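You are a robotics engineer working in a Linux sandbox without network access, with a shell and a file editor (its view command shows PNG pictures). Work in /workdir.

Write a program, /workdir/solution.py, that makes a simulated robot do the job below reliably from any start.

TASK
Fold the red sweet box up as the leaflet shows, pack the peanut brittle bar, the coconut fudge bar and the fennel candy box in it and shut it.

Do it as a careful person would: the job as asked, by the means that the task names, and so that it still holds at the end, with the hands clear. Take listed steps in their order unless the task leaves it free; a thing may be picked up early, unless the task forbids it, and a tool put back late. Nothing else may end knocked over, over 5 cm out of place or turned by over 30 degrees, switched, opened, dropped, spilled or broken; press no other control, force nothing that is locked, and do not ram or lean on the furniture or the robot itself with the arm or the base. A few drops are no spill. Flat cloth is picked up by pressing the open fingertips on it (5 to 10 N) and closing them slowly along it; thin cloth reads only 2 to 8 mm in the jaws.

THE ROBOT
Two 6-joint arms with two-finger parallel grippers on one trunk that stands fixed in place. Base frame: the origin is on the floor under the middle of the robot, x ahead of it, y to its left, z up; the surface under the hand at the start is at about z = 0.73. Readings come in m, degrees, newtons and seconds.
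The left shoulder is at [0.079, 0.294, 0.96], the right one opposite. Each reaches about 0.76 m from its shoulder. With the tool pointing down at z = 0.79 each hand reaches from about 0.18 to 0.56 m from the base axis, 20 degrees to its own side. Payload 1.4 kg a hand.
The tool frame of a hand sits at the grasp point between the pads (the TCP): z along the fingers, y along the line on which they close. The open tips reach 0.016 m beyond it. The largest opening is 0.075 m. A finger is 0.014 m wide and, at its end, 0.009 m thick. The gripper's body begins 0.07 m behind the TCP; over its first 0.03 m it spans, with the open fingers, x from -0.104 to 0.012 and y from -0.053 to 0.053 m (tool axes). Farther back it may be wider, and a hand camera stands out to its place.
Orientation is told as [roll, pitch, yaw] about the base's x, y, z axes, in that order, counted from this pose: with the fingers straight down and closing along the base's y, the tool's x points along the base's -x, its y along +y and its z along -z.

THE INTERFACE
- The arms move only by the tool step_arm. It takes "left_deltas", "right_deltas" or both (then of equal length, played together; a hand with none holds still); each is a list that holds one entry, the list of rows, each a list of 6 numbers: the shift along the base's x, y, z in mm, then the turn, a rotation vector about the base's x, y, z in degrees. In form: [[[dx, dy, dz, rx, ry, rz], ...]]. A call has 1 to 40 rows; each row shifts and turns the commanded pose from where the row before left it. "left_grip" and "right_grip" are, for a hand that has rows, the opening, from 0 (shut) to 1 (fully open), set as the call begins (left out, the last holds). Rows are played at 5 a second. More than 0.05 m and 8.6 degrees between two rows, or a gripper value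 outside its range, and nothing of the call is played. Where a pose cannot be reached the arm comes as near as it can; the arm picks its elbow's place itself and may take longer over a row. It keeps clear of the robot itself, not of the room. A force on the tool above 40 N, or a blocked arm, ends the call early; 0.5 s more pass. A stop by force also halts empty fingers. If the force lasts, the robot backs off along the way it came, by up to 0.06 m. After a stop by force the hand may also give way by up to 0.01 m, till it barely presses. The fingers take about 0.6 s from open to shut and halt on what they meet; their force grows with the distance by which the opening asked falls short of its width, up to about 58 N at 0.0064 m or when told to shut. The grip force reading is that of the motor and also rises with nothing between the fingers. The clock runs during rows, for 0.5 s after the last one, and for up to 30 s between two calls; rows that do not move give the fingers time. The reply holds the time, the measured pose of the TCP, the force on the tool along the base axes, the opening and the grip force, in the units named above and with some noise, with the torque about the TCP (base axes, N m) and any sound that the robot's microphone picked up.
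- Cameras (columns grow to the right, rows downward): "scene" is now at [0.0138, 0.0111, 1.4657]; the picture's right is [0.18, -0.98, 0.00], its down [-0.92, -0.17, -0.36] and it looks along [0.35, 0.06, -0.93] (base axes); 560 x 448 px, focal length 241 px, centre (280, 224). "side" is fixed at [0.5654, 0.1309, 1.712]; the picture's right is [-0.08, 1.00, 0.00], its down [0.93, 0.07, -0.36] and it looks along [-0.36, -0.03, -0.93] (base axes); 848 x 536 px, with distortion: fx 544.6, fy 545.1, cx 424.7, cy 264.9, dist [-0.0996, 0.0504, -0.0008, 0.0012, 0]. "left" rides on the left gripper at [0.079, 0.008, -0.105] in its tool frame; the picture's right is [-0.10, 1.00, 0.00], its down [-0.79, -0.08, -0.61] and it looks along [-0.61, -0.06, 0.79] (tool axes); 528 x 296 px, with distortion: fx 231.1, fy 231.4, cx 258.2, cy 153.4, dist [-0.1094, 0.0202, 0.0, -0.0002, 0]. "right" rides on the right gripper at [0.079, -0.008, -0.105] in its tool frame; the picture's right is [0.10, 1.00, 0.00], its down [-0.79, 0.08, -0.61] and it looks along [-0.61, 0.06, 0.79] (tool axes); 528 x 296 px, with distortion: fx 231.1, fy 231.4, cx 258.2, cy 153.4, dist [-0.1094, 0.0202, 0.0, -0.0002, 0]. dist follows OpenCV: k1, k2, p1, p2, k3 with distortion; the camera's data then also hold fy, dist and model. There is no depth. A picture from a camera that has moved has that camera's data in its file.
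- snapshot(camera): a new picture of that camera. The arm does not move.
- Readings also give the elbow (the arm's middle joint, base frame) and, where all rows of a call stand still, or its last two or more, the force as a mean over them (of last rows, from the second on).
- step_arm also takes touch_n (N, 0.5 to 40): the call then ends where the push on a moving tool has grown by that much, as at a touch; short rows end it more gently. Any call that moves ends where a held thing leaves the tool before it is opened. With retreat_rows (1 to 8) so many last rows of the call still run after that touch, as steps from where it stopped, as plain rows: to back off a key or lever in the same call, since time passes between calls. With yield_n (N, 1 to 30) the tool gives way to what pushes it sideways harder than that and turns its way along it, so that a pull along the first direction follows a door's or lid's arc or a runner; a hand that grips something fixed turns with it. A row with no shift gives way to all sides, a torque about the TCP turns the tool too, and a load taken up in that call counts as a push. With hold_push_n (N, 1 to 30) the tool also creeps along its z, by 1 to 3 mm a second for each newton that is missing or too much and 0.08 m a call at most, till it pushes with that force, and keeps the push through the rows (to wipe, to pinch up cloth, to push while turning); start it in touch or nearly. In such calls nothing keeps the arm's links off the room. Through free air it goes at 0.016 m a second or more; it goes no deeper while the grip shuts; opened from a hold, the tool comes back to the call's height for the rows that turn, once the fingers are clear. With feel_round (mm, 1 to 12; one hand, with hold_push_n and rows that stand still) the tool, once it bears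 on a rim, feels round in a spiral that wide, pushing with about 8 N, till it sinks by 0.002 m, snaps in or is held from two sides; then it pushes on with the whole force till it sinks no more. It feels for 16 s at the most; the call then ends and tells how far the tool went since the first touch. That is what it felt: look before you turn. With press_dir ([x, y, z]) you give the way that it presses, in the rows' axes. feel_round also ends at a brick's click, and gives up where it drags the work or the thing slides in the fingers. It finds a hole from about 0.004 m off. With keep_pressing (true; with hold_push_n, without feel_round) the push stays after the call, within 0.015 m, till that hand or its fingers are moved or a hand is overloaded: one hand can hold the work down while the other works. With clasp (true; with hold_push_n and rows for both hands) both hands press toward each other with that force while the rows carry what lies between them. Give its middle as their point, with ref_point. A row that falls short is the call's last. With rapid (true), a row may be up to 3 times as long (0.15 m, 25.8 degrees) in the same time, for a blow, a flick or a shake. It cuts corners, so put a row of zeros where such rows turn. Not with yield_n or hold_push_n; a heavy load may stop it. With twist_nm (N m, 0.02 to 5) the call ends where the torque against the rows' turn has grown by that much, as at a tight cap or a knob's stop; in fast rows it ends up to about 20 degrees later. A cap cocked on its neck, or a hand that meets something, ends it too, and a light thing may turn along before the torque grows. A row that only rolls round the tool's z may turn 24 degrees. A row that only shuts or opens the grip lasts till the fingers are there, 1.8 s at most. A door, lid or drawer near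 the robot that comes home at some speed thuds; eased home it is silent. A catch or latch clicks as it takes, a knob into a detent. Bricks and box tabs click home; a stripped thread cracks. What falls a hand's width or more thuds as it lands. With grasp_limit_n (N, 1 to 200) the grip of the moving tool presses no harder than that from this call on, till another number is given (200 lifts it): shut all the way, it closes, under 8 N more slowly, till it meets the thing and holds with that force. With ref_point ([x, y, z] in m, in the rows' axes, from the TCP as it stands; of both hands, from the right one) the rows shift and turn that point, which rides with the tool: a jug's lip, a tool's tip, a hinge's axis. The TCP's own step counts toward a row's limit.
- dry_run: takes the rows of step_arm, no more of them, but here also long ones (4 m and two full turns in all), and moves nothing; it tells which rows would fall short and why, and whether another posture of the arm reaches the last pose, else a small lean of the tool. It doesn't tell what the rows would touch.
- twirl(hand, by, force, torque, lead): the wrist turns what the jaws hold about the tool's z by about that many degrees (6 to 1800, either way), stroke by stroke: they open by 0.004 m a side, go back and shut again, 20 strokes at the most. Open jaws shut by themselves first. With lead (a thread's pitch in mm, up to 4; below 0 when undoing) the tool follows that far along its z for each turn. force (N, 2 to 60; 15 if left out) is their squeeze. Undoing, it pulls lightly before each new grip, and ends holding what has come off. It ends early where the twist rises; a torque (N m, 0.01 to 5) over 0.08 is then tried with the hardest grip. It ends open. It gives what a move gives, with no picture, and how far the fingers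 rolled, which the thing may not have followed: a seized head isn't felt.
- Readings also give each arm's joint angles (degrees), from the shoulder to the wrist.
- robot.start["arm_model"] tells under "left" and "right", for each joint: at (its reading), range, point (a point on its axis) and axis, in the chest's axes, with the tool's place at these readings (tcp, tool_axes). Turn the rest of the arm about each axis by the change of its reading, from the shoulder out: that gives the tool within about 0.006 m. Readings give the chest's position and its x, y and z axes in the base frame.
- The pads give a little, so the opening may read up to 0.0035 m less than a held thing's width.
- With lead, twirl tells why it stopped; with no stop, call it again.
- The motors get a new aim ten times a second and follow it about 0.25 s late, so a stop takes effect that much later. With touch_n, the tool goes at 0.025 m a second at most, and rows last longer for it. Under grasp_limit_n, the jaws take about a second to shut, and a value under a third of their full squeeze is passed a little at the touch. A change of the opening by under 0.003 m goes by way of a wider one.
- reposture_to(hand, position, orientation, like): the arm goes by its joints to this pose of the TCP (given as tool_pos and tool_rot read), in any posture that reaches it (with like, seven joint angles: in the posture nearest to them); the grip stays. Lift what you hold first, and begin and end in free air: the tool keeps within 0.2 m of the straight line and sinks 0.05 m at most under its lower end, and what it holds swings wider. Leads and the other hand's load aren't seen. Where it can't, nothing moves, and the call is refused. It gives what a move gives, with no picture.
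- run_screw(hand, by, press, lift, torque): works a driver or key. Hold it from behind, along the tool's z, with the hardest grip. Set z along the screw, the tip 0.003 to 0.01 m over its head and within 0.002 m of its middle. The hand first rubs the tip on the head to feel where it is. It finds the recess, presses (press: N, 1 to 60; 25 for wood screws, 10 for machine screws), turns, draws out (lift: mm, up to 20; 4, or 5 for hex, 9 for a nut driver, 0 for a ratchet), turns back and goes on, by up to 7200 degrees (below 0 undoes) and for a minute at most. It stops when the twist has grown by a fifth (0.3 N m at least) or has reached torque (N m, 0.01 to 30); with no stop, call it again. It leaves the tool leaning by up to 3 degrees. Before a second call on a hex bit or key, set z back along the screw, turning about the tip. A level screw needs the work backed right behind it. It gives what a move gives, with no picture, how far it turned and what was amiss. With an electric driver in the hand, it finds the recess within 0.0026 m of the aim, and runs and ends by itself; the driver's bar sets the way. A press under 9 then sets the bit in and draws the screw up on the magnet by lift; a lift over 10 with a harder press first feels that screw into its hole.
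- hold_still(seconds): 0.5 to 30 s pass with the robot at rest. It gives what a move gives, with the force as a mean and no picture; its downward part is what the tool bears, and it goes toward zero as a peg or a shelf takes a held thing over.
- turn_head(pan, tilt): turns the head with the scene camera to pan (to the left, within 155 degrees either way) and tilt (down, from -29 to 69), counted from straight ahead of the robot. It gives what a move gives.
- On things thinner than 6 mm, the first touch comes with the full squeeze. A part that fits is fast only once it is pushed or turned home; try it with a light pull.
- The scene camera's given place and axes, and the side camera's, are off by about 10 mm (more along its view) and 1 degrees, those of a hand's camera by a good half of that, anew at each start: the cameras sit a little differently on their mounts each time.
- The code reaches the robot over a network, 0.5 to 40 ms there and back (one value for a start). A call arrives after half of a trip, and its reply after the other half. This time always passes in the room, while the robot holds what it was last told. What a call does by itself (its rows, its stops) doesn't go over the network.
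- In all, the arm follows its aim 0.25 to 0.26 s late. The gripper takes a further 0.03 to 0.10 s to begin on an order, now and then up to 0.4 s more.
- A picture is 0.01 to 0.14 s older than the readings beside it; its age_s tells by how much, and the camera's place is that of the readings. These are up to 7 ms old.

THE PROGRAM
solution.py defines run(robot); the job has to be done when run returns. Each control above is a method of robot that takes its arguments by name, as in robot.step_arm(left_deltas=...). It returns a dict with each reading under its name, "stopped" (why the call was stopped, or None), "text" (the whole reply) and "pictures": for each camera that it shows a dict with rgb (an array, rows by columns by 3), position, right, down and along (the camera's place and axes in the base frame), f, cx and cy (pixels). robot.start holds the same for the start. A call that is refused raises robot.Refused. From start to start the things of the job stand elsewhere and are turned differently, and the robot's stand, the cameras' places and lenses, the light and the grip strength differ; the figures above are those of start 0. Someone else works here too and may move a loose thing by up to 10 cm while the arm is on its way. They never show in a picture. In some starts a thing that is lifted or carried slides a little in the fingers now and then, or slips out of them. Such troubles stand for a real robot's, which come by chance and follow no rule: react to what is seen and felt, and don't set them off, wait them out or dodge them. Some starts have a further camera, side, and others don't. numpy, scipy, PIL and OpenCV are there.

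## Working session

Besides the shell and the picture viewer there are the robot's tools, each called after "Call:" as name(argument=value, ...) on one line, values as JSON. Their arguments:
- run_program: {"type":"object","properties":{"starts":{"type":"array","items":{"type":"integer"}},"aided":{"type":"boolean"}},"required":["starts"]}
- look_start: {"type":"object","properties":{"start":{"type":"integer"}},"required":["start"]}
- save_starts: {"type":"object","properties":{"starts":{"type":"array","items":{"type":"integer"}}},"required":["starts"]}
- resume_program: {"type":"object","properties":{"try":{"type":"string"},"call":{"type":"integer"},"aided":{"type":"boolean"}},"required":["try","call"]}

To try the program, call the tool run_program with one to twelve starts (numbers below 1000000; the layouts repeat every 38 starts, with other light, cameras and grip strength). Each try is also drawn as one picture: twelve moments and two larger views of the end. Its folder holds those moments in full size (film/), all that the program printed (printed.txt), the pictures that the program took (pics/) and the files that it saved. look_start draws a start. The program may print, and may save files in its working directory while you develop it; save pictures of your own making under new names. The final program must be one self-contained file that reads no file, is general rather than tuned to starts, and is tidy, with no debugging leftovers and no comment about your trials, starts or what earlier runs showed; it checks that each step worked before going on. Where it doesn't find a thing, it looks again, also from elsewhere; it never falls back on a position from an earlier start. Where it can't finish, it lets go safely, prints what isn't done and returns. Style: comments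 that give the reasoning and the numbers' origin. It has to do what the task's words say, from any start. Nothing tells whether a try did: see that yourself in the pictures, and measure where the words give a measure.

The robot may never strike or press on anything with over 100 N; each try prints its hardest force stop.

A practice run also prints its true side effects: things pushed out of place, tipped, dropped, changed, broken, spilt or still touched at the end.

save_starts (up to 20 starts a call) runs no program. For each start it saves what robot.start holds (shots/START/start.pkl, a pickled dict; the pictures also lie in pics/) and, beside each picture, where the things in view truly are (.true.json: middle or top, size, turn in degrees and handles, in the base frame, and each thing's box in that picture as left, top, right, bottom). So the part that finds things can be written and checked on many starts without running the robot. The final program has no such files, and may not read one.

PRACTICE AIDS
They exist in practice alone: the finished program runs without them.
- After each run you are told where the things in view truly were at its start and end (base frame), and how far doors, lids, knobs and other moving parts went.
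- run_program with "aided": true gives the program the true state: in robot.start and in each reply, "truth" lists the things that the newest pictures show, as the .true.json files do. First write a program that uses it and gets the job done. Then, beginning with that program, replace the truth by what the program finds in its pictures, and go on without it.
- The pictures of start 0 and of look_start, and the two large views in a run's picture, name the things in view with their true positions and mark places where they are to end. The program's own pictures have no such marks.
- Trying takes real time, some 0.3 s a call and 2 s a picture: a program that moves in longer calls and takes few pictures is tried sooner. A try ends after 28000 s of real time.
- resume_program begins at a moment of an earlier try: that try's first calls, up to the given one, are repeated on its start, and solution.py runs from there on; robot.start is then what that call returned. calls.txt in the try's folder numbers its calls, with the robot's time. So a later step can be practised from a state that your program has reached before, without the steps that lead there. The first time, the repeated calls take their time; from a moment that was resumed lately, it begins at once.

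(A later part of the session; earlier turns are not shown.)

```bash
cd /workdir; cat model.py; cat plan.py
```

```text
from core import *
TABLE=.73
def mirror(P): return [(-x,y) for x,y in P][::-1]
def both(P): return P+mirror(P)
def flip(P): return [(x,-y) for x,y in P][::-1]
EAR=[(89.9,62.8),(142,62.8),(145.3,65.5),(145.3,106),(123,119.5),(89.9,122.8)]
# name: parent, point on the crease, direction from the crease to the free end, outline
PANELS={'base':(None,(0,0),(0,0),both([(93.3,-59),(93.3,59)])),
 'front':('base',(0,-59),(0,-1),both([(0,-113.5),(7.4,-116.6),(10.5,-124),(89.9,-123.5),(89.9,-59)])),
 'back':('base',(0,59),(0,1),both([(89.9,59),(89.9,123.8)])),
 'lid':('back',(0,123.8),(0,1),both([(82,123.8),(82,238.5)])),
 'flap':('lid',(0,238.5),(0,1),both([(78.3,238.5),(78.3,279),(75.8,288),(69,294.8),(60,297.3)]))}
for s,n in ((1,'R'),(-1,'L')):
    m=(lambda P:P) if s>0 else mirror
    PANELS.update({'fear'+n:('front',(89.9*s,0),(s,0),m(flip(EAR))),'bear'+n:('back',(89.9*s,0),(s,0),m(EAR)),
     'outer'+n:('base',(93.3*s,0),(s,0),m([(93.3,-60.3),(158.3,-60.3),(158.3,60.3),(93.3,60.3)])),
     'top'+n:('outer'+n,(158.3*s,0),(s,0),m([(158.3,-56),(165.1,-56),(165.1,56),(158.3,56)])),
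     'inner'+n:('top'+n,(165.1*s,0),(s,0),m([(165.1,-56),(228.5,-54),(228.5,54),(165.1,56)])),
     'wing'+n:('lid',(82*s,0),(s,0),m([(82,126.5),(95,129.5),(108,137.5),(124,153.5),(138.5,175),(138.5,212.5),(82,232)]))})
TRUTH={'front':'front wall','back':'back wall','lid':'lid','flap':'tuck flap'}
for n,w in (('R','right'),('L','left')): TRUTH.update({'fear'+n:w+' front ear','bear'+n:w+' back ear','outer'+n:w+' outer wall','top'+n:w+' wall top','inner'+n:w+' inner wall','wing'+n:w+' lid wing'})
def frames(ang):
    """flat blank (mm) -> box frame (mm), for each panel"""
    F={}
    for n,(par,c,d,_) in PANELS.items():
        if par is None: F[n]=(np.zeros(3),np.eye(3)); continue
        r=rot(np.array([d[1],-d[0],0])*ang.get(n,0)*DEG); c=np.array([*c,1.5]); t,R=F[par]; F[n]=(t+R@(c-r@c),R@r)
    return F
def tool(z,y):
    z=np.array(z,float); z/=np.linalg.norm(z); y=np.array(y,float); y-=z*(y@z); y/=np.linalg.norm(y); return np.c_[np.cross(y,z),y,z]
def hand_points(w):
    P=[];L=[]
    for s in (1,-1):
        for z,x0,x1,t in ((16,-5,6,9),(8,-11,6,9),(0,-19,6,9),(-13,-30,6,9),(-26,-41,6,13),(-40,-52,6,19),(-55,-65,6,19)):
            for x in np.linspace(x0,x1,int((x1-x0)/12)+2):
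                for y in (0,t): P.append((x,s*(w/2+y),z)); L.append('finger')
    for z in (-70,-85,-100):
        for x in np.linspace(-104,12,7):
            for y in np.linspace(-53,53,7):
                if z==-70 or abs(y)>52 or x in (-104,12): P.append((x,y,z)); L.append('body')
    for z in (-130,-160,-190):
        for a in np.arange(0,360,30)*DEG: P.append((-45+40*np.cos(a),40*np.sin(a),z)); L.append('body')
    for x in (30,50): P.append((x,0,-120)); L.append('cam')
    a=np.array([-.61,0,.79]); u=np.array([.79,0,.61])
    for i in (-21,21):
        for j in (-21,21):
            for k in (0,-25): P.append(np.array([79,j,-105])+i*u+k*a); L.append('cam')
    return np.array(P,float),np.array(L)
def panel_dist(X,name,F):
    t,R=F[name]; Y=(X-t)@R; V=np.array(PANELS[name][3],float); E=np.roll(V,-1,0)-V
    d=Y[:,None,:2]-V; u=np.clip((d*E).sum(2)/np.maximum((E*E).sum(1),1e-9),0,1); e=np.linalg.norm(d-u[...,None]*E,axis=2).min(1)
    c=E[:,0]*d[...,1]-E[:,1]*d[...,0]; y0=V[:,1]<=Y[:,1,None]; y1=np.roll(y0,-1,1); ins=((y0&~y1&(c>0)).sum(1)-(~y0&y1&(c<0)).sum(1))!=0
    return np.hypot(np.where(ins,0,e),Y[:,2]-1.5)-1.5
def on(panel,ang,tip,z,y,pt=(0,0,16)):
    t,R=frames(ang)[panel]; Rt=R@tool(z,y); return t+R@np.array(tip,float)-Rt@np.array(pt,float),Rt
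def at(P,R,pt=(0,0,16)): return np.array(P,float)-R@np.array(pt,float),R
def turned(pose,c,w):
    r=rot(np.array(w,float)*DEG); c=np.array(c,float); return c+r@(pose[0]-c),r@pose[1]
def shifted(pose,d): return pose[0]+d,pose[1]
def backed(pose,d): return pose[0]-d*pose[1][:,2],pose[1]
sin=lambda a:np.sin(a*DEG)
cos=lambda a:np.cos(a*DEG)
class Dev(Bot):
    """poses in the box frame, mm"""
    def begin(s,start):
        cal=pickle.load(open('/workdir/v/cal18.pkl','rb'))
        for h,a in s.arm.items(): a.cal=cal[start,h]; a.aim=a.pose()
        s.locate()
    def locate(s): s.pb,s.Rb=s.box()
    def W(s,pose): return s.pb+s.Rb@pose[0]*MM,s.Rb@pose[1]
    def B(s,pose): return s.Rb.T@(pose[0]-s.pb)/MM,s.Rb.T@pose[1]
    def aim(s,h): return s.B(s.arm[h].aim)
    def mv(s,h,*poses,grip=None,F=None,pt=(0,0,16),**kw):
        if F is not None: kw['push']=(s.Rb@np.array((0,0,-F) if np.isscalar(F) else F,float),np.array(pt)*MM)
        if grip is not None: kw[h+'_grip']=grip/75
        return s.go(**{h:[s.W(p) for p in poses] or [s.arm[h].aim]},**kw)
    def swing(s,h,pose,grip=None,**kw):
        if grip is not None: kw[h+'_grip']=grip/75
        return s.go(**{h:s.arm[h].swing(*s.W(pose))},step=.05,turn=8.5,**kw)
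    def sh(s,h,tag='',pt=(0,0,16)):
        a=s.arm[h]; p,R=s.B(a.pose()); pa,Ra=s.aim(h); pt=np.array(pt,float); t=s.truth['red sweet box']; pb,Rb=s.box()
        an=' '.join(f"{k}={s.truth[n]['now']:.0f}" for k,n in TRUTH.items() if n in s.truth and abs(s.truth[n].get('now',0))>.9)
        print(s.n,f'{s.clock:.0f}s',tag,h[0],np.round(p+R@pt).astype(int),'err',np.round(p+R@pt-pa-Ra@pt).astype(int),np.round(rotvec(R@Ra.T)/DEG).astype(int),'F',np.round(s.Rb.T@a.force).astype(int),f'w{a.width*1000:.1f}/{a.squeeze:.0f}',an,'| box',np.round(s.Rb.T@(np.array(t['centre'])-s.pb)/MM).astype(int),round(rotvec(Rb@s.Rb.T)[2]/DEG,1),t['tilt'])
def guard(f):
    def run(robot):
        try: f(robot)
        except Stop: print('ABORT')
    return run
def pinch(panel,ang,tip,pitch,flip=1,s=(0,1),out=(1,0)):
    z=-(cos(pitch)*np.array([*s,0.])+sin(pitch)*np.array([*out,0.]))
    return on(panel,ang,(*tip,1.5),z,(0,0,flip))
def drag(b,goal,pts,N=7):
    d0=np.arctan2(b.Rb[1,0],b.Rb[0,0])/DEG; p0=b.pb.copy(); g=np.array([*goal[:2],TABLE]); dd=(goal[2]-90-d0+180)%360-180
    def pose(h,t,z):
        P,R=pts[h]; Rb=rz(d0+dd*t); p,R=at((*P,z),R); return p0+(g-p0)*t+Rb@p*MM,Rb@R
    b.go(**{h:b.arm[h].swing(*pose(h,0,35)) for h in pts},step=.05,turn=8.5,left_grip=0,right_grip=0)
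    b.go(**{h:pose(h,0,4) for h in pts},step=.01); b.go(**{h:pose(h,0,3) for h in pts},push=(np.array([0,0,-N]),np.array([0,0,.016])))
    b.go(**{h:[pose(h,t,3) for t in np.linspace(0,1,12)[1:]] for h in pts},step=.015)
    b.go(**{h:pose(h,1,40) for h in pts},push=(np.zeros(3),np.zeros(3)),step=.012); b.locate()
def straddle(b,h,E,n,pitch,sg,T,G=17,N=18,hold=2,gap=4):
    """E: point of the edge, n: outward normal (box frame)"""
    n=np.array([*n,0.]); up=np.array([0,0,1.]); ax=np.cross(n,up)
    R=tool(-up,sg*n); R=R@ry(pitch); lean=lambda t:rot(ax*t*DEG)@R; xo=5*np.sign(-pitch) if pitch else 0
    A=(xo,sg*37.5,16); P=np.array([*E,0.])+n*gap; W=lambda:b.arm[h].width*1000
    b.swing(h,at(P+30*up,lean(-6),A),grip=75); b.mv(h,at(P+8*up,lean(-6),A),at(P+2*up,lean(-6),A),step=.006)
    b.mv(h,at(P,lean(-6),A),F=.5,pt=A); P=P-n*(gap+1)
    b.mv(h,at(P,lean(-6),A),F=np.array([0,0,-.5])-n*.5,pt=A,step=.003)
    b.mv(h,at(P,lean(-2.5),A),F=14,pt=(xo,-sg*10,16))
    b.mv(h,grip=0,grasp_limit_n=9,wait=5); w=W(); b.sh(h,'shut',(xo,sg*w/2,16)); ok=w>55
    if ok:
        Bp=(xo,-sg*(w/2+9),16); p,Rn=b.B(b.arm[h].pose()); Q=p+Rn@Bp; Q[2]=3
        b.mv(h,*[at(Q+n*t*.1,lean(t),Bp) for t in np.r_[0,np.linspace(4,T,8)]],F=N,pt=Bp,grip=0,grasp_limit_n=G,turn=7); b.sh(h,'tilt',(xo,-sg*(W()/2+9),16)); ok=W()>48
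        if hold and ok: b.hold(hold)
    b.mv(h,backed(b.aim(h),8),F=0,grip=75,step=.008); b.mv(h,backed(b.aim(h),20),step=.02); b.swing(h,at(P-20*n+70*up,lean(10),A)); b.sh(h,'free'); b.locate()
    return ok
def ang(b,k): return b.truth[TRUTH[k]]['now']
def carried(b,pose,goal,t):
    """pose in the box frame, with the box t of the way to goal"""
    d0=np.arctan2(b.Rb[1,0],b.Rb[0,0])/DEG; dd=(goal[2]-90-d0+180)%360-180; r=rz(dd*t)
    return b.Rb.T@(np.array([*goal[:2],TABLE])-b.pb)/MM*t+r@pose[0],r@pose[1]
def bdir(b): return (np.arctan2(b.Rb[1,0],b.Rb[0,0])/DEG+90+180)%360-180
def shove(b,h,P,a):
    R=tool((0,0,-1),(-1,0,0)); P=np.array([*P,0.]); c=np.array([0,59,0.]); c=c-(P-c)*150**2/((P-c)@(P-c)); p0=at(P,R)
    b.swing(h,shifted(p0,(0,0,30)),grip=0); b.mv(h,shifted(p0,(0,0,2)),step=.01); b.mv(h,p0,F=.3)
    b.mv(h,*[turned(p0,c,(0,0,t)) for t in np.linspace(0,a,8)[1:]],step=.015); b.mv(h,shifted(b.aim(h),(0,0,30)),F=0,step=.012); b.sh(h,'shoved'); b.locate()
def slide(b,h,goal,P=(40,0),N=6):
    R=tool((0,0,-1),(-1,0,0)); p0=at((*P,3),R); d=b.Rb.T@(np.array([*goal[:2],TABLE])-b.pb)/MM
    b.swing(h,shifted(p0,(0,0,30)),grip=0); b.mv(h,shifted(p0,(0,0,2)),step=.01); b.mv(h,p0,F=N)
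    b.mv(h,shifted(p0,d),step=.012); b.mv(h,shifted(b.aim(h),(0,0,30)),F=0,step=.012); b.sh(h,f'slid {d.round()}'); b.locate()
def scoop(b,h,f,psi,th,edge,sgn,w=50):
    nrm=np.array([0,sgn*sin(psi),-cos(psi)]); off=max(w/2,edge*sin(psi-th)+7) if psi>th+5 else w/2
    p0=shifted(f(psi),nrm*(off-w/2))
    b.swing(h,backed(p0,45),grip=w); b.mv(h,p0,step=.012); b.sh(h,'in')
    b.mv(h,shifted(f(psi),nrm*(off-w/2)*.5),f(psi),grip=0,grasp_limit_n=200,step=.008,wait=2); b.sh(h,'shut')
def setbox(b,goal): b.pb=np.array([*goal[:2],TABLE]); b.Rb=rz(goal[2]-90)
def bend(b,h,f,a0,a1,goal=None,F=5):
    n=int(abs(a1-a0)/5)+1
    b.mv(h,*[carried(b,f(a0+(a1-a0)*t),goal,t) if goal else f(a0+(a1-a0)*t) for t in np.arange(1,n+1)/n],F=F,turn=6,step=.012)
    if goal: setbox(b,goal)
    b.sh(h,f'bent {a1}')
def cage(b,goal,pts):
    R=tool((0,0,-1),(-1,0,0)); P={h:at((*p,0),R) for h,p in pts.items()}
    b.go(**{h:b.arm[h].swing(*b.W(shifted(P[h],(0,0,35)))) for h in P},step=.05,turn=8.5,left_grip=0,right_grip=0)
    b.go(**{h:b.W(shifted(P[h],(0,0,2))) for h in P},step=.008); b.go(**{h:b.W(P[h]) for h in P},push=(np.array([0,0,-3.]),np.array([0,0,.016])))
    b.go(**{h:[b.W(carried(b,P[h],goal,t)) for t in np.linspace(0,1,12)[1:]] for h in P},step=.012)
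    b.go(**{h:b.W(shifted(carried(b,P[h],goal,1),(0,0,40))) for h in P},push=(np.zeros(3),np.zeros(3)),step=.012); b.locate(); print('caged',b.pb*1000,bdir(b))
def radius(b,h,a):
    p,R=b.B(b.arm[h].pose()); r=((p+16*R[:,2])[2]-1.5)/sin(a); print('r',round(r,1)); return r
def unit(v): v=np.array(v,float); return v/np.linalg.norm(v)
HAND={1:'right',-1:'left'}
def hand(s,lean,pitch,yaw=0):
    """body leaning outward (side s) and toward the front; yaw 0: camera to the front, 90: camera outward"""
    return ry(s*lean)@rx(pitch)@rz(s*yaw)@tool((0,0,-1),(-1,0,0))
def holder(b,s,P,R,N=16):
    h=HAND[s]; p=at((*P,3),R); b.swing(h,shifted(p,(0,0,100)),grip=0); b.mv(h,shifted(p,(0,0,4)),step=.02); b.mv(h,p,F=N); b.sh(h,'holds')
EARKEYS={1:[(-20,58,5,25,35),(30,55,10,30,35),(70,42,27,55,32),(110,33,24,90,27),(140,36,22,90,25),(175,36,26,90,25)],
        -1:[(-20,35,0,90,35),(70,35,0,90,32),(140,35,-8,90,20),(175,35,-15,90,20)]}
def earpose(s,e,a,th,r=40):
    K=np.array(EARKEYS[e],float); l,p,y,z=[np.interp(a,K[:,0],K[:,i]) for i in range(1,5)]; n=np.array([s*sin(a),e*cos(a),0])
    return at(np.array([s*89.9,e*(59+z*cos(th)),z])+r*np.array([s*cos(a),-e*sin(a),0])+n*(1.5+np.hypot(6*sin(a),9*cos(a))),hand(s,l,p,y))
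def ear(b,s,e,top=172,F=5,hold=0):
    h=HAND[s]; th=ang(b,'back' if e>0 else 'front'); P=lambda a:earpose(s,e,a,th)
    b.swing(h,shifted(P(-20),(s*40,0,30)),grip=0); b.mv(h,P(-20),step=.015); b.sh(h,'at')
    for a0,a1,f in ((-20,60,1),(60,120,2),(120,150,3),(150,top,F)):
        b.mv(h,*[P(a) for a in np.linspace(a0,a1,int((a1-a0)/12)+2)[1:]],F=np.array([-s*sin(a1),-e*cos(a1),0])*f); b.sh(h,f'ear {a1}')
    if hold: b.hold(hold)
    b.mv(h,*[P(a) for a in np.linspace(top,110,6)[1:]],F=0); q=shifted(P(110),(s*25,0,0)); b.mv(h,q,shifted(q,(s*45,0,25))); b.sh(h,'free'); b.locate()
def scoop2(b,h,f,psi,th,edge,sgn,r0,r1,w=50):
    nrm=np.array([0,sgn*sin(psi),-cos(psi)]); off=max(w/2,edge*sin(psi-th)+7) if psi>th+5 else w/2
    p0=shifted(f(psi,r0),nrm*(off-w/2))
    b.swing(h,backed(p0,45),grip=w); b.mv(h,p0,step=.012); b.sh(h,'in')
    b.mv(h,f(psi,r0),f(psi,r1),grip=18,grasp_limit_n=200,step=.004); b.mv(h,grip=0,wait=2); b.sh(h,'shut')
def letgo(b,s,up=60):
    h=HAND[s]; b.mv(h,backed(b.aim(h),10),F=0); b.mv(h,shifted(b.aim(h),(0,0,up)))
def park(b,s): b.go(**{HAND[s]:b.arm[HAND[s]].swing(np.array([.3,-.3*s,.9]),DOWN)},step=.05,turn=8.5)
def walls(b,mid=(.39,-.14,-42),goal=(.41,-.11,-2)):
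    h='right'
    for k in range(3):
        if ang(b,'front')>18: break
        straddle(b,h,(20,-59-65*cos(ang(b,'front'))),(0,-1),-15,1,48)
    F=lambda a,r:pinch('front',{'front':a},(-35,-59-r),22,-1,(0,-1)); f=lambda a:F(a,r)
    scoop2(b,h,F,45,ang(b,'front'),67,-1,44,40); r=40; bend(b,h,f,45,90); r=radius(b,h,90); bend(b,h,f,90,146); b.hold(12); b.sh(h); bend(b,h,f,146,86,mid,F=0)
    b.mv(h,grip=24,wait=1); b.mv(h,backed(f(86),50)); b.sh(h,'free'); b.locate(); b.mv(h,shifted(b.aim(h),(130,40,20))); b.save()
    holder(b,-1,(-190,-20),hand(-1,5,32,0),10); b.locate()
    for k in range(4):
        if ang(b,'back')>18: break
        straddle(b,h,(117,59+61*cos(ang(b,'back'))),(0,1),-10,-1,48)
    E=lambda a,r:pinch('bearR',{'back':a},(127,59+r),22,-1); e=lambda a:E(a,r)
    scoop2(b,h,E,45,ang(b,'back'),57,1,43,39); r=39; bend(b,h,e,45,80); r=radius(b,h,80); letgo(b,-1,70); park(b,-1)
    bend(b,h,e,80,140,goal); b.hold(12); b.sh(h); bend(b,h,e,140,84,F=0)
    b.mv(h,grip=24,wait=1); b.mv(h,backed(e(84),50)); b.sh(h,'free'); b.locate()
def sidepinch(s,o,a,r=38,y=0,pit=30):
    n='R' if s>0 else 'L'; t=(a-o)/2; T,R=frames({'outer'+n:o,'top'+n:t,'inner'+n:t})['inner'+n]
    return at(T+R@np.array([s*(165.1+r),y,1.5]),hand(s,90-a,pit,0))
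def rollpose(s,x,z,lean,w,y=-15,pit=20):
    """x, z: pad-side tip of the inner finger"""
    R=hand(s,lean,pit,0); return at((s*x,y,z),R,(0,s*w/2,16))
def sidelift(b,s):
    h=HAND[s]; n='R' if s>0 else 'L'; A=lambda:sum(ang(b,k+n) for k in ('outer','top','inner'))
    for k in range(3):
        if A()>12: break
        straddle(b,h,(s*(165+63.4*cos(A())),-15),(s,0),-25,-s,44)
    w=50; off=max(w/2,66*sin(45-A())+7); p0=shifted(sidepinch(s,0,45,46),np.array([s*sin(45),0,-cos(45)])*(off-w/2))
    b.swing(h,backed(p0,45),grip=w); b.mv(h,p0,step=.012); b.sh(h,'in')
    b.mv(h,sidepinch(s,0,45,46),sidepinch(s,0,45,40),grip=18,grasp_limit_n=200,step=.004); b.mv(h,grip=0,wait=2); b.sh(h,'shut')
    def go(o0,a0,o1,a1,F):
        b.mv(h,*[sidepinch(s,o0+(o1-o0)*t,a0+(a1-a0)*t,40) for t in np.linspace(0,1,13)[1:]],F=F,turn=6,step=.012); b.sh(h,f'side {o1} {a1}')
    go(0,45,0,108,3); go(0,108,90,115,(-s*2,0,-1)); b.hold(4); go(90,115,50,100,0)
    b.mv(h,grip=24,wait=1); b.mv(h,backed(b.aim(h),45)); b.mv(h,shifted(b.aim(h),(s*60,0,0))); b.sh(h,'free'); b.locate()
def roll(b,s,w=44):
    h=HAND[s]; n='R' if s>0 else 'L'; o=ang(b,'outer'+n); a=o+ang(b,'top'+n)+ang(b,'inner'+n)
    def P(o,a,lean,r=40):
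        T,R=frames({'outer'+n:o,'top'+n:(a-o)/2,'inner'+n:(a-o)/2})['inner'+n]; q=T+R@np.array([s*(165.1+r),0,0])
        return rollpose(s,s*q[0]+9*cos(lean),q[2]-9*sin(lean),lean,w)
    p=P(o,a,30); b.swing(h,shifted(p,(s*25,0,40)),grip=w); b.mv(h,shifted(p,(s*15,0,0)),p,step=.015); b.sh(h,'at')
< truncated lines 216-251 >
...(h,at(P,lean(-2.5),A),F=14,pt=(xo,-sg*10,16))
    b.mv(h,grip=0,grasp_limit_n=9,wait=5); w=W(); b.sh(h,'shut',(xo,sg*w/2,16)); ok=w>55
    if ok:
        Bp=(xo,-sg*(w/2+9),16); p,Rn=b.B(b.arm[h].pose()); Q=p+Rn@Bp; Q[2]=3
        b.mv(h,at(Q,lean(-2.5),Bp),F=N,pt=Bp,grip=0,grasp_limit_n=G)
        b.mv(h,*[at(Q+n*t*.1,lean(t),Bp) for t in np.r_[0,np.linspace(4,T,8)]],F=N,pt=Bp,turn=7); b.sh(h,'tilt',(xo,-sg*(W()/2+9),16)); ok=W()>48
        if hold and ok: b.hold(hold)
    b.mv(h,backed(b.aim(h),8),F=0,grip=75,step=.008); b.mv(h,backed(b.aim(h),20),step=.02)
    if out: b.swing(h,at(P-20*n+70*up,lean(10),A))
    b.sh(h,'free'); b.locate()
    return ok
def backwall(b,goal=(.41,-.11,-2)):
    h='right'
    for k in range(4):
        if ang(b,'back')>18: break
        straddle(b,h,(117,59+61*cos(ang(b,'back'))),(0,1),-10,-1,48,-5.7)
    E=lambda a,r:pinch('bearR',{'back':a},(127,59+r),22,-1); e=lambda a:E(a,r)
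    scoop2(b,h,E,45,ang(b,'back'),57,1,43,39); r=39; bend(b,h,e,45,80); r=radius(b,h,80); letgo(b,-1,70); park(b,-1)
    bend(b,h,e,80,140,goal); b.hold(12); b.sh(h); bend(b,h,e,140,84,F=0)
    b.mv(h,grip=24,wait=1); b.mv(h,backed(e(84),50)); b.sh(h,'free'); b.locate()
def ears(b,s,x=62):
    holder(b,-s,(-s*x,20),hand(-s,35 if x>50 else 25,12,90),14); b.locate()
    ear(b,s,-1); ear(b,s,1)
def finger_points(w):
    prof=np.array([(16,-5,6,9),(8,-11,6,9),(0,-19,6,9),(-13,-30,6,9),(-26,-41,6,13),(-40,-52,6,19),(-55,-65,6,19)],float); Q=[]
    for z in np.arange(16,-56,-2.):
        x0,x1,t=[np.interp(-z,-prof[:,0],prof[:,i]) for i in (1,2,3)]
        Q+=[(x,s*(w/2+y),z) for s in (1,-1) for x in np.linspace(x0,x1,int((x1-x0)/4)+2) for y in (0,t)]
    return np.array(Q)
def inside(Y,name):
    V=np.array(PANELS[name][3],np.float32); return np.array([cv2.pointPolygonTest(V,(float(x),float(y)),False)>=0 for x,y in Y[:,:2]])
def touch(name,angles,tip,R,w=0,pt=(0,0,16)):
    """pose with orientation R whose tip lies over the point tip of the panel and which just touches its printed side"""
    t,Rp=frames(angles)[name]; Y=(finger_points(w)-pt)@R.T@Rp+(*tip,0); off=Y[inside(Y,name),2].max()
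    return at(t+Rp@np.array([*tip,-off]),R,pt)
def holder(b,s,P,R,N=14,w=0):
    h=HAND[s]; p=at((*P,3),R); b.swing(h,shifted(p,(0,0,100)),grip=w); b.mv(h,shifted(p,(0,0,4)),step=.02); b.mv(h,p,F=N); b.sh(h,'holds')
EARKEYS={1:[(-15,50,0,15),(10,50,0,15),(35,50,20,15),(60,50,30,15),(85,40,38,15),(110,20,38,15),(130,3,38,12),(175,0,38,0)],
        -1:[(-15,30,0,-55),(10,30,0,-55),(60,12,3,-55),(110,20,10,-55),(175,20,0,-55)]}
def keyed(K,a): K=np.array(K,float); return [np.interp(a,K[:,0],K[:,i]) for i in range(1,K.shape[1])]
def ear(b,s,e,top=160,F=1.6,hold=5):
    h=HAND[s]; wall='back' if e>0 else 'front'; name=wall[0]+'ear'+('R' if s>0 else 'L'); th=ang(b,wall)
    P=lambda a:touch(name,{wall:th,name:a},(s*137,e*75),hand(s,*keyed(EARKEYS[e],a)))
    b.swing(h,shifted(P(-15),(s*45,0,35)),grip=0); b.mv(h,P(-15),step=.015); b.sh(h,'at')
    for a0,a1,f in ((-15,15,F),(15,50,F),(50,85,F),(85,125,F),(125,top,F)):
        b.mv(h,*[P(a) for a in np.linspace(a0,a1,int((a1-a0)/12)+2)[1:]],F=np.array([-s*sin(a1),-e*cos(a1),0])*f); b.sh(h,f'ear {a1}')
    if hold: b.hold(hold)
    b.mv(h,*[P(a) for a in np.linspace(top,110,6)[1:]],F=0); b.mv(h,P(85),P(70)); q=shifted(P(70),(s*20,0,5)); b.mv(h,q,shifted(q,(s*40,0,25))); b.sh(h,'free'); b.locate()
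def ears(b,s):
    holder(b,-s,(-s*75,3),hand(-s,35,0,90),14,60); b.locate()
    ear(b,s,-1); ear(b,s,1)
def sideup(b,s):
    h=HAND[s]
    def go(o0,a0,o1,a1,F):
        b.mv(h,*[sidepinch(s,o0+(o1-o0)*t,a0+(a1-a0)*t,40) for t in np.linspace(0,1,11)[1:]],F=F,turn=6,step=.012); b.sh(h,f'side {o1} {a1}')
    go(0,45,92,108,(-s*1,0,0)); b.hold(8); go(92,108,56,76,0)
    b.mv(h,grip=24,wait=1); b.mv(h,backed(b.aim(h),45)); b.mv(h,shifted(b.aim(h),(s*40,0,0))); b.sh(h,'free'); b.locate()
def roll(b,s,w=44,y=-10):
    h=HAND[s]; n='R' if s>0 else 'L'; o=ang(b,'outer'+n); i=ang(b,'inner'+n); TP=(0,s*w/2,16)
    P=lambda o,t,i,l,r=42:touch('inner'+n,{'outer'+n:o,'top'+n:t,'inner'+n:i},(s*(165.1+r),y),hand(s,l,15,0),w,TP)
    def go(K0,K1,F,tag):
        K0,K1=np.array(K0,float),np.array(K1,float); a=K1[:3].sum(); b.mv(h,*[P(*(K0+(K1-K0)*t)) for t in np.linspace(0,1,5)[1:]],F=F*np.array([-s*sin(a),0,cos(a)]),step=.012); b.sh(h,tag,TP)
    K=[(o,0,i,40),(92,3,35,35),(93,20,45,30),(92,50,48,22),(91,72,50,10)]
    p=P(*K[0]); b.swing(h,shifted(p,(s*25,0,30)),grip=w); b.mv(h,shifted(p,(s*12,0,0)),p,step=.015); b.sh(h,'at',TP)
    for K0,K1,F in zip(K,K[1:],(2,3.5,4,4)): go(K0,K1,F,f'roll {K1}')
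    b.mv(h,rollpose(s,96-w,32,0,w,y,15),F=(s*2,0,-3),step=.008); b.sh(h,'down',TP); b.snap('side')
    b.mv(h,rollpose(s,84,32,0,12,y,15),grip=12,F=0,step=.004,grasp_limit_n=200); b.sh(h,'12'); b.mv(h,grip=0,wait=3); b.sh(h,'shut')
    b.mv(h,grip=30,wait=3); b.sh(h,'open'); b.mv(h,shifted(b.aim(h),(0,-15,65)),step=.015); b.sh(h,'free'); b.locate()
def deep(s,o,t,x=161,y=-5,pit=15):
    n='R' if s>0 else 'L'; T,R=frames({'outer'+n:o,'top'+n:t})['top'+n]
    return at(T+R@np.array([s*x,y,1.5]),hand(s,90-o-t,pit,0))
def topfold(b,s,o=53):
    h=HAND[s]
    def go(K0,K1,F):
        K0,K1=np.array(K0,float),np.array(K1,float); n=int(max(abs(K1-K0).max()/8,abs(K1.sum()-K0.sum())/6))+2
        b.mv(h,*[deep(s,*(K0+(K1-K0)*t)) for t in np.linspace(0,1,n)[1:]],F=F,turn=6,step=.012); b.sh(h,f'top {K1}')
    b.mv(h,grip=26,wait=1); b.mv(h,deep(s,o,10,185),deep(s,o,8),step=.01); b.sh(h,'deep'); b.mv(h,deep(s,o,3),grip=0,wait=3); b.sh(h,'shut')
    go((o,3),(15,92),2); b.hold(6); b.sh(h); go((15,92),(92,20),(-s,0,0)); b.hold(6); go((92,20),(55,42),0)
    b.mv(h,grip=34,wait=1); b.mv(h,shifted(backed(b.aim(h),80),(-s*8,0,0))); b.mv(h,shifted(b.aim(h),(s*50,0,0))); b.sh(h,'free'); b.locate()
def roll(b,s,w=44,y=-10):
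    h=HAND[s]; n='R' if s>0 else 'L'; o,t,i=[ang(b,k+n) for k in ('outer','top','inner')]; TP=(0,s*w/2,16)
    P=lambda o,t,i,l,r=42:touch('inner'+n,{'outer'+n:o,'top'+n:t,'inner'+n:i},(s*(165.1+r),y),hand(s,l,15,0),w,TP)
    def go(K0,K1,F,tag):
        K0,K1=np.array(K0,float),np.array(K1,float); a=K1[:3].sum(); b.mv(h,*[P(*(K0+(K1-K0)*t)) for t in np.linspace(0,1,5)[1:]],F=F*np.array([-s*sin(a),0,cos(a)]),step=.012); b.sh(h,tag,TP)
    K=[(o,t,i,20),(91,55,25,15),(91,75,35,10),(91,85,48,0)]
    p=P(*K[0]); b.swing(h,shifted(p,(s*25,0,30)),grip=w); b.mv(h,shifted(p,(s*12,0,0)),p,step=.015); b.sh(h,'at',TP)
    for K0,K1,F in zip(K,K[1:],(2,3,3.5)): go(K0,K1,F,f'roll {K1}')
    b.mv(h,rollpose(s,97-w,30,0,w,y,15),F=(s*2,0,-2),step=.008); b.sh(h,'down',TP); b.snap('side')
    b.mv(h,rollpose(s,84,30,0,12,y,15),grip=12,F=0,step=.004,grasp_limit_n=200); b.sh(h,'12'); b.mv(h,grip=0,wait=3); b.sh(h,'shut')
    b.mv(h,grip=30,wait=3); b.sh(h,'open'); b.mv(h,shifted(b.aim(h),(0,-15,65)),step=.015); b.sh(h,'free'); b.locate()
def roll(b,s,w=72,y=-5,pit=15):
    h=HAND[s]; n='R' if s>0 else 'L'; o,t,i=[ang(b,k+n) for k in ('outer','top','inner')]; TP=(0,s*w/2,16)
    P=lambda o,t,i,l,r=42:touch('inner'+n,{'outer'+n:o,'top'+n:t,'inner'+n:i},(s*(165.1+r),y),hand(s,l,pit,0),w,TP)
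    def go(K0,K1,F,tag):
        K0,K1=np.array(K0,float),np.array(K1,float); a=K1[:3].sum(); b.mv(h,*[P(*(K0+(K1-K0)*t)) for t in np.linspace(0,1,5)[1:]],F=F*np.array([-s*sin(a),0,cos(a)]),pt=TP,step=.012); b.sh(h,tag,TP)
    K=[(o,t,i,32),(90,3,35,30),(92,8,60,25),(92,14,85,18),(91,20,108,8)]
    p=P(*K[0]); b.swing(h,shifted(p,(s*25,0,30)),grip=w); b.mv(h,shifted(p,(s*12,0,0)),p,step=.015); b.sh(h,'at',TP)
    for K0,K1,F in zip(K,K[1:],(2,3,3.5,3.5)): go(K0,K1,F,f'roll {K1}')
    b.snap('side')
    C=lambda z:at((s*90,y,z),hand(s,0,pit,0))
    b.mv(h,C(38),grip=45,F=2,step=.004,grasp_limit_n=200); b.sh(h,'45',(0,0,16))
    b.mv(h,C(33),grip=25,F=2,step=.004); b.sh(h,'25',(0,0,16))
    r=b.mv(h,C(30),grip=0,F=0,wait=4); b.sh(h,'shut'); print(r['text'][-400:]); b.snap('side')
    b.mv(h,grip=30,wait=3); b.sh(h,'open'); b.mv(h,shifted(b.aim(h),(0,-15,65)),step=.015); b.sh(h,'free'); b.locate()
def earpinch(s,e,th,a=90,u=40,v=42,pit=38,lean=0):
    wall='back' if e>0 else 'front'; name=wall[0]+'ear'+('R' if s>0 else 'L'); T,R=frames({wall:th,name:a})[name]
    return at(T+R@np.array([s*(89.9+u),e*(59+v),1.5]),hand(s,lean,pit,0))
def dress(b,s,e,keep=False):
    h=HAND[s]; wall='back' if e>0 else 'front'; name=wall[0]+'ear'+('R' if s>0 else 'L'); th,a=ang(b,wall),ang(b,name)
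    P=lambda t,a:earpinch(s,e,t,a,pit=40 if e>0 else 20)
    b.swing(h,shifted(P(th,a),(0,0,35)),grip=24); b.mv(h,P(th,a),step=.012); b.mv(h,grip=0,grasp_limit_n=15,wait=3); b.sh(h,'ear shut')
    b.mv(h,*[P(th+(93-th)*t,a+(88-a)*t) for t in np.linspace(0,1,6)[1:]],F=3,step=.008); b.sh(h,'upright')
    if keep: return
    b.mv(h,P(86,88),F=0); b.mv(h,grip=24,wait=2); b.mv(h,shifted(b.aim(h),(0,-10,40))); b.sh(h,'free')
def roll(b,s,y=-8,pit=28,r=50,z0=17):
    h=HAND[s]; n='R' if s>0 else 'L'; o,t,i=[ang(b,k+n) for k in ('outer','top','inner')]; w=72; TP=(0,s*w/2,16)
    P=lambda o,t,i,l:touch('inner'+n,{'outer'+n:o,'top'+n:t,'inner'+n:i},(s*(165.1+r-3),y),hand(s,l,pit,0),w,TP)
    def go(K0,K1,F,tag):
        K0,K1=np.array(K0,float),np.array(K1,float); a=K1[:3].sum(); b.mv(h,*[P(*(K0+(K1-K0)*t)) for t in np.linspace(0,1,5)[1:]],F=F*np.array([-s*sin(a),0,cos(a)]),pt=TP,step=.012); b.sh(h,tag,TP)
    K=[(o,t,i,32),(90,3,35,32),(91,10,60,34),(91,13,86,36)]
    p=P(*K[0]); b.swing(h,shifted(p,(s*25,0,30)),grip=w); b.mv(h,shifted(p,(s*12,0,0)),p,step=.015); b.sh(h,'at',TP)
    for K0,K1,F in zip(K,K[1:],(2,3,3)): go(K0,K1,F,f'roll {K1}')
    for A,t,F in ((200,12,3),(215,12,3),(230,15,3),(245,30,3),(258,50,2)):
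        T,R=frames({'outerR':90,'topR':t,'innerR':A-90-t})['innerR']; Q=T+R@(165.1+r,0,0); d=np.array([95-Q[0],Q[2]-z0]); w=np.hypot(*d); O=(0,-s*w/2,16)
        b.mv(h,at((s*95,y,z0),hand(s,np.arctan2(d[1],d[0])/DEG,pit,0),O),grip=w,F=F,step=.006,turn=4,grasp_limit_n=200); b.sh(h,f'A {A}',O)
    r=b.mv(h,at((s*90,y,z0-2),hand(s,0,pit,0)),grip=0,F=2,wait=8); b.sh(h,'shut'); print({k:v for k,v in r.items() if 'sound' in k or 'hear' in k})
    b.hold(3); b.sh(h)
    b.mv(h,grip=30,F=0,wait=3); b.sh(h,'open'); b.mv(h,shifted(b.aim(h),(0,-15,75)),step=.015); b.sh(h,'free'); b.locate()
def deep(s,o,t,x=160,y=-8,pit=22):
    n='R' if s>0 else 'L'; T,R=frames({'outer'+n:o,'top'+n:t})['top'+n]
    return at(T+R@np.array([s*x,y,1.5]),hand(s,90-o-t,pit,0),(6,0,16))
def topfold(b,s,o=53):
    h=HAND[s]
    def go(K0,K1,F):
        K0,K1=np.array(K0,float),np.array(K1,float); n=int(max(abs(K1-K0).max()/8,abs(K1.sum()-K0.sum())/6))+2
        b.mv(h,*[deep(s,*(K0+(K1-K0)*t)) for t in np.linspace(0,1,n)[1:]],F=F*np.array([s*sin(K1[0]),0,-cos(K1[0])]),turn=6,step=.012); b.sh(h,f'top {K1}',(6,0,16))
    b.mv(h,deep(s,o,14,200),deep(s,o,10,175),deep(s,o,8),step=.01); b.sh(h,'deep',(6,0,16)); b.mv(h,deep(s,o,3),grip=0,grasp_limit_n=200,wait=3); b.sh(h,'shut',(6,0,16))
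    go((o,3),(35,35),4); go((35,35),(10,95),6); b.hold(6); b.sh(h); go((10,95),(60,45),0); go((60,45),(90,25),-2); b.hold(6); go((90,25),(55,50),0)
    b.mv(h,grip=34,wait=1); b.mv(h,shifted(backed(b.aim(h),80),(-s*8,0,0))); b.mv(h,shifted(b.aim(h),(s*50,0,0))); b.sh(h,'free'); b.locate()
def roll(b,s,y=-8,pit=28,r=48,z0=17):
    h=HAND[s]; n='R' if s>0 else 'L'; o,t,i=[ang(b,k+n) for k in ('outer','top','inner')]; w=72; TP=(0,s*w/2,16)
    P=lambda o,t,i,l:touch('inner'+n,{'outer'+n:o,'top'+n:t,'inner'+n:i},(s*(165.1+r-5),y),hand(s,l,pit,0),w,TP)
    def go(K0,K1,F,tag):
        K0,K1=np.array(K0,float),np.array(K1,float); a=K1[:3].sum(); b.mv(h,*[P(*(K0+(K1-K0)*t)) for t in np.linspace(0,1,5)[1:]],F=F*np.array([-s*sin(a),0,cos(a)]),pt=TP,step=.012); b.sh(h,tag,TP)
    K=[(o,t,i,25),(72,55,18,28),(86,62,24,32),(90,68,32,34)]
    p=P(*K[0]); b.swing(h,shifted(p,(s*25,0,30)),grip=w); b.mv(h,shifted(p,(s*12,0,0)),p,step=.015); b.sh(h,'at',TP)
    for K0,K1,F in zip(K,K[1:],(1.5,2.5,3)): go(K0,K1,F,f'roll {K1}')
    for A,t,F in ((205,72,2),(220,75,2),(235,78,2),(250,80,2)):
        T,R=frames({'outerR':90,'topR':t,'innerR':A-90-t})['innerR']; Q=T+R@(165.1+r,0,0); d=np.array([95-Q[0],Q[2]-z0]); w=np.hypot(*d); O=(0,-s*w/2,16)
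        b.mv(h,at((s*95,y,z0),hand(s,np.arctan2(d[1],d[0])/DEG,pit,0),O),grip=w,F=F,step=.006,turn=4,grasp_limit_n=200); b.sh(h,f'A {A}',O)
    r=b.mv(h,at((s*90,y,z0-2),hand(s,0,pit,0)),grip=0,F=2,wait=8); b.sh(h,'shut'); print([l for l in r['text'].split('\n') if not l.startswith(('left','right','chest','clock'))][:3])
    b.hold(3); b.sh(h)
    b.mv(h,grip=30,F=0,wait=3); b.sh(h,'open'); b.mv(h,shifted(b.aim(h),(0,-15,75)),step=.015); b.sh(h,'free'); b.locate()
def twotips(s,o,t,i,w=None,r=39,v=29,y=-8,pit=25,lean=None):
    F=frames({'outerR':o,'topR':t,'innerR':i}); O=F['outerR'][0]+F['outerR'][1]@(93.3+v,0,0); Q=lambda r:F['innerR'][0]+F['innerR'][1]@(165.1+r,0,0)
    if w: rs=np.arange(15,60.); r=rs[np.argmin([abs(np.linalg.norm(Q(r)-O)-w) for r in rs])]
    d=Q(r)-O; w=w or np.linalg.norm(d); l=np.arctan2(d[2],-d[0])/DEG if lean is None else lean
    return at((s*Q(r)[0],y,Q(r)[2]),hand(s,min(l,70),pit,0),(6,s*w/2,16)),w,l,r
def roll(b,s):
    h=HAND[s]; n='R' if s>0 else 'L'; o,t,i=[ang(b,k+n) for k in ('outer','top','inner')]; w=72; O=lambda w:(6,-s*w/2,16)
    P=[twotips(s,u,t+3,i+2,w)[0] for u in np.linspace(o,90,8)]; P[0]=backed(P[0],12)
    b.swing(h,backed(P[0],45),grip=w); b.mv(h,P[0],step=.015); b.sh(h,'at',O(w))
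    b.mv(h,*P[1:5],F=(-s*3,0,0),pt=O(w),step=.008,turn=4); b.sh(h,'half',O(w))
    b.mv(h,*P[5:],F=(-s*6,0,0),pt=O(w),step=.008,turn=4); b.sh(h,'up',O(w))
    for A,t,F in ((170,62,6),(190,70,5),(210,74,4),(230,77,3),(248,80,2)):
        p,w,l,r=twotips(s,91,t,A-91-t); b.mv(h,p,grip=w,F=(-s*F,0,-2),pt=O(w),step=.006,turn=4,grasp_limit_n=200); b.sh(h,f'A {A}',O(w))
    r=b.mv(h,at((s*90,-8,27),hand(s,0,25,0),(6,0,16)),grip=0,F=3,wait=8); b.sh(h,'shut'); print([l for l in r['text'].split('\n') if not l.startswith(('left','right','chest','clock'))][:3])
    b.hold(3); b.sh(h)
    b.mv(h,grip=30,F=0,wait=3); b.sh(h,'open'); b.mv(h,shifted(b.aim(h),(0,-15,75)),step=.015); b.sh(h,'free'); b.locate()
from model import *
d=pickle.load(open('/workdir/shots/3/start.pkl','rb')); ARM={h:Arm(h,d) for h in ('left','right')}
def follow(h,poses,box):
    Rb=rz(box[2]-90); pb=np.array([box[0],box[1],TABLE]); a=ARM[h]
    Q=np.array([a.ik(pb+Rb@p*MM,Rb@R) for p,R in poses]); lo=a.range[:,0].copy(); lo[2]=25*DEG
    M=np.minimum(Q-lo,a.range[:,1]-Q).min(0)/DEG
    return f'{M.min():.0f}J{M.argmin()+1}',Q/DEG
def clear(p,R,w,ang,skip=()):
    P,L=hand_points(w); X=p+P@R.T; F=frames(ang); o={'table':X[L!='finger',2].min()}
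    for n in PANELS:
        if n not in skip: o[n]=panel_dist(X,n,F).min()
    k=min(o,key=o.get); return k,round(float(o[k]))
from scipy.spatial import cKDTree
def gap(a,b,wa=0,wb=0):
    A=a[0]+hand_points(wa)[0]@a[1].T; B=b[0]+hand_points(wb)[0]@b[1].T
    return round(float(cKDTree(A).query(B)[0].min()))
```

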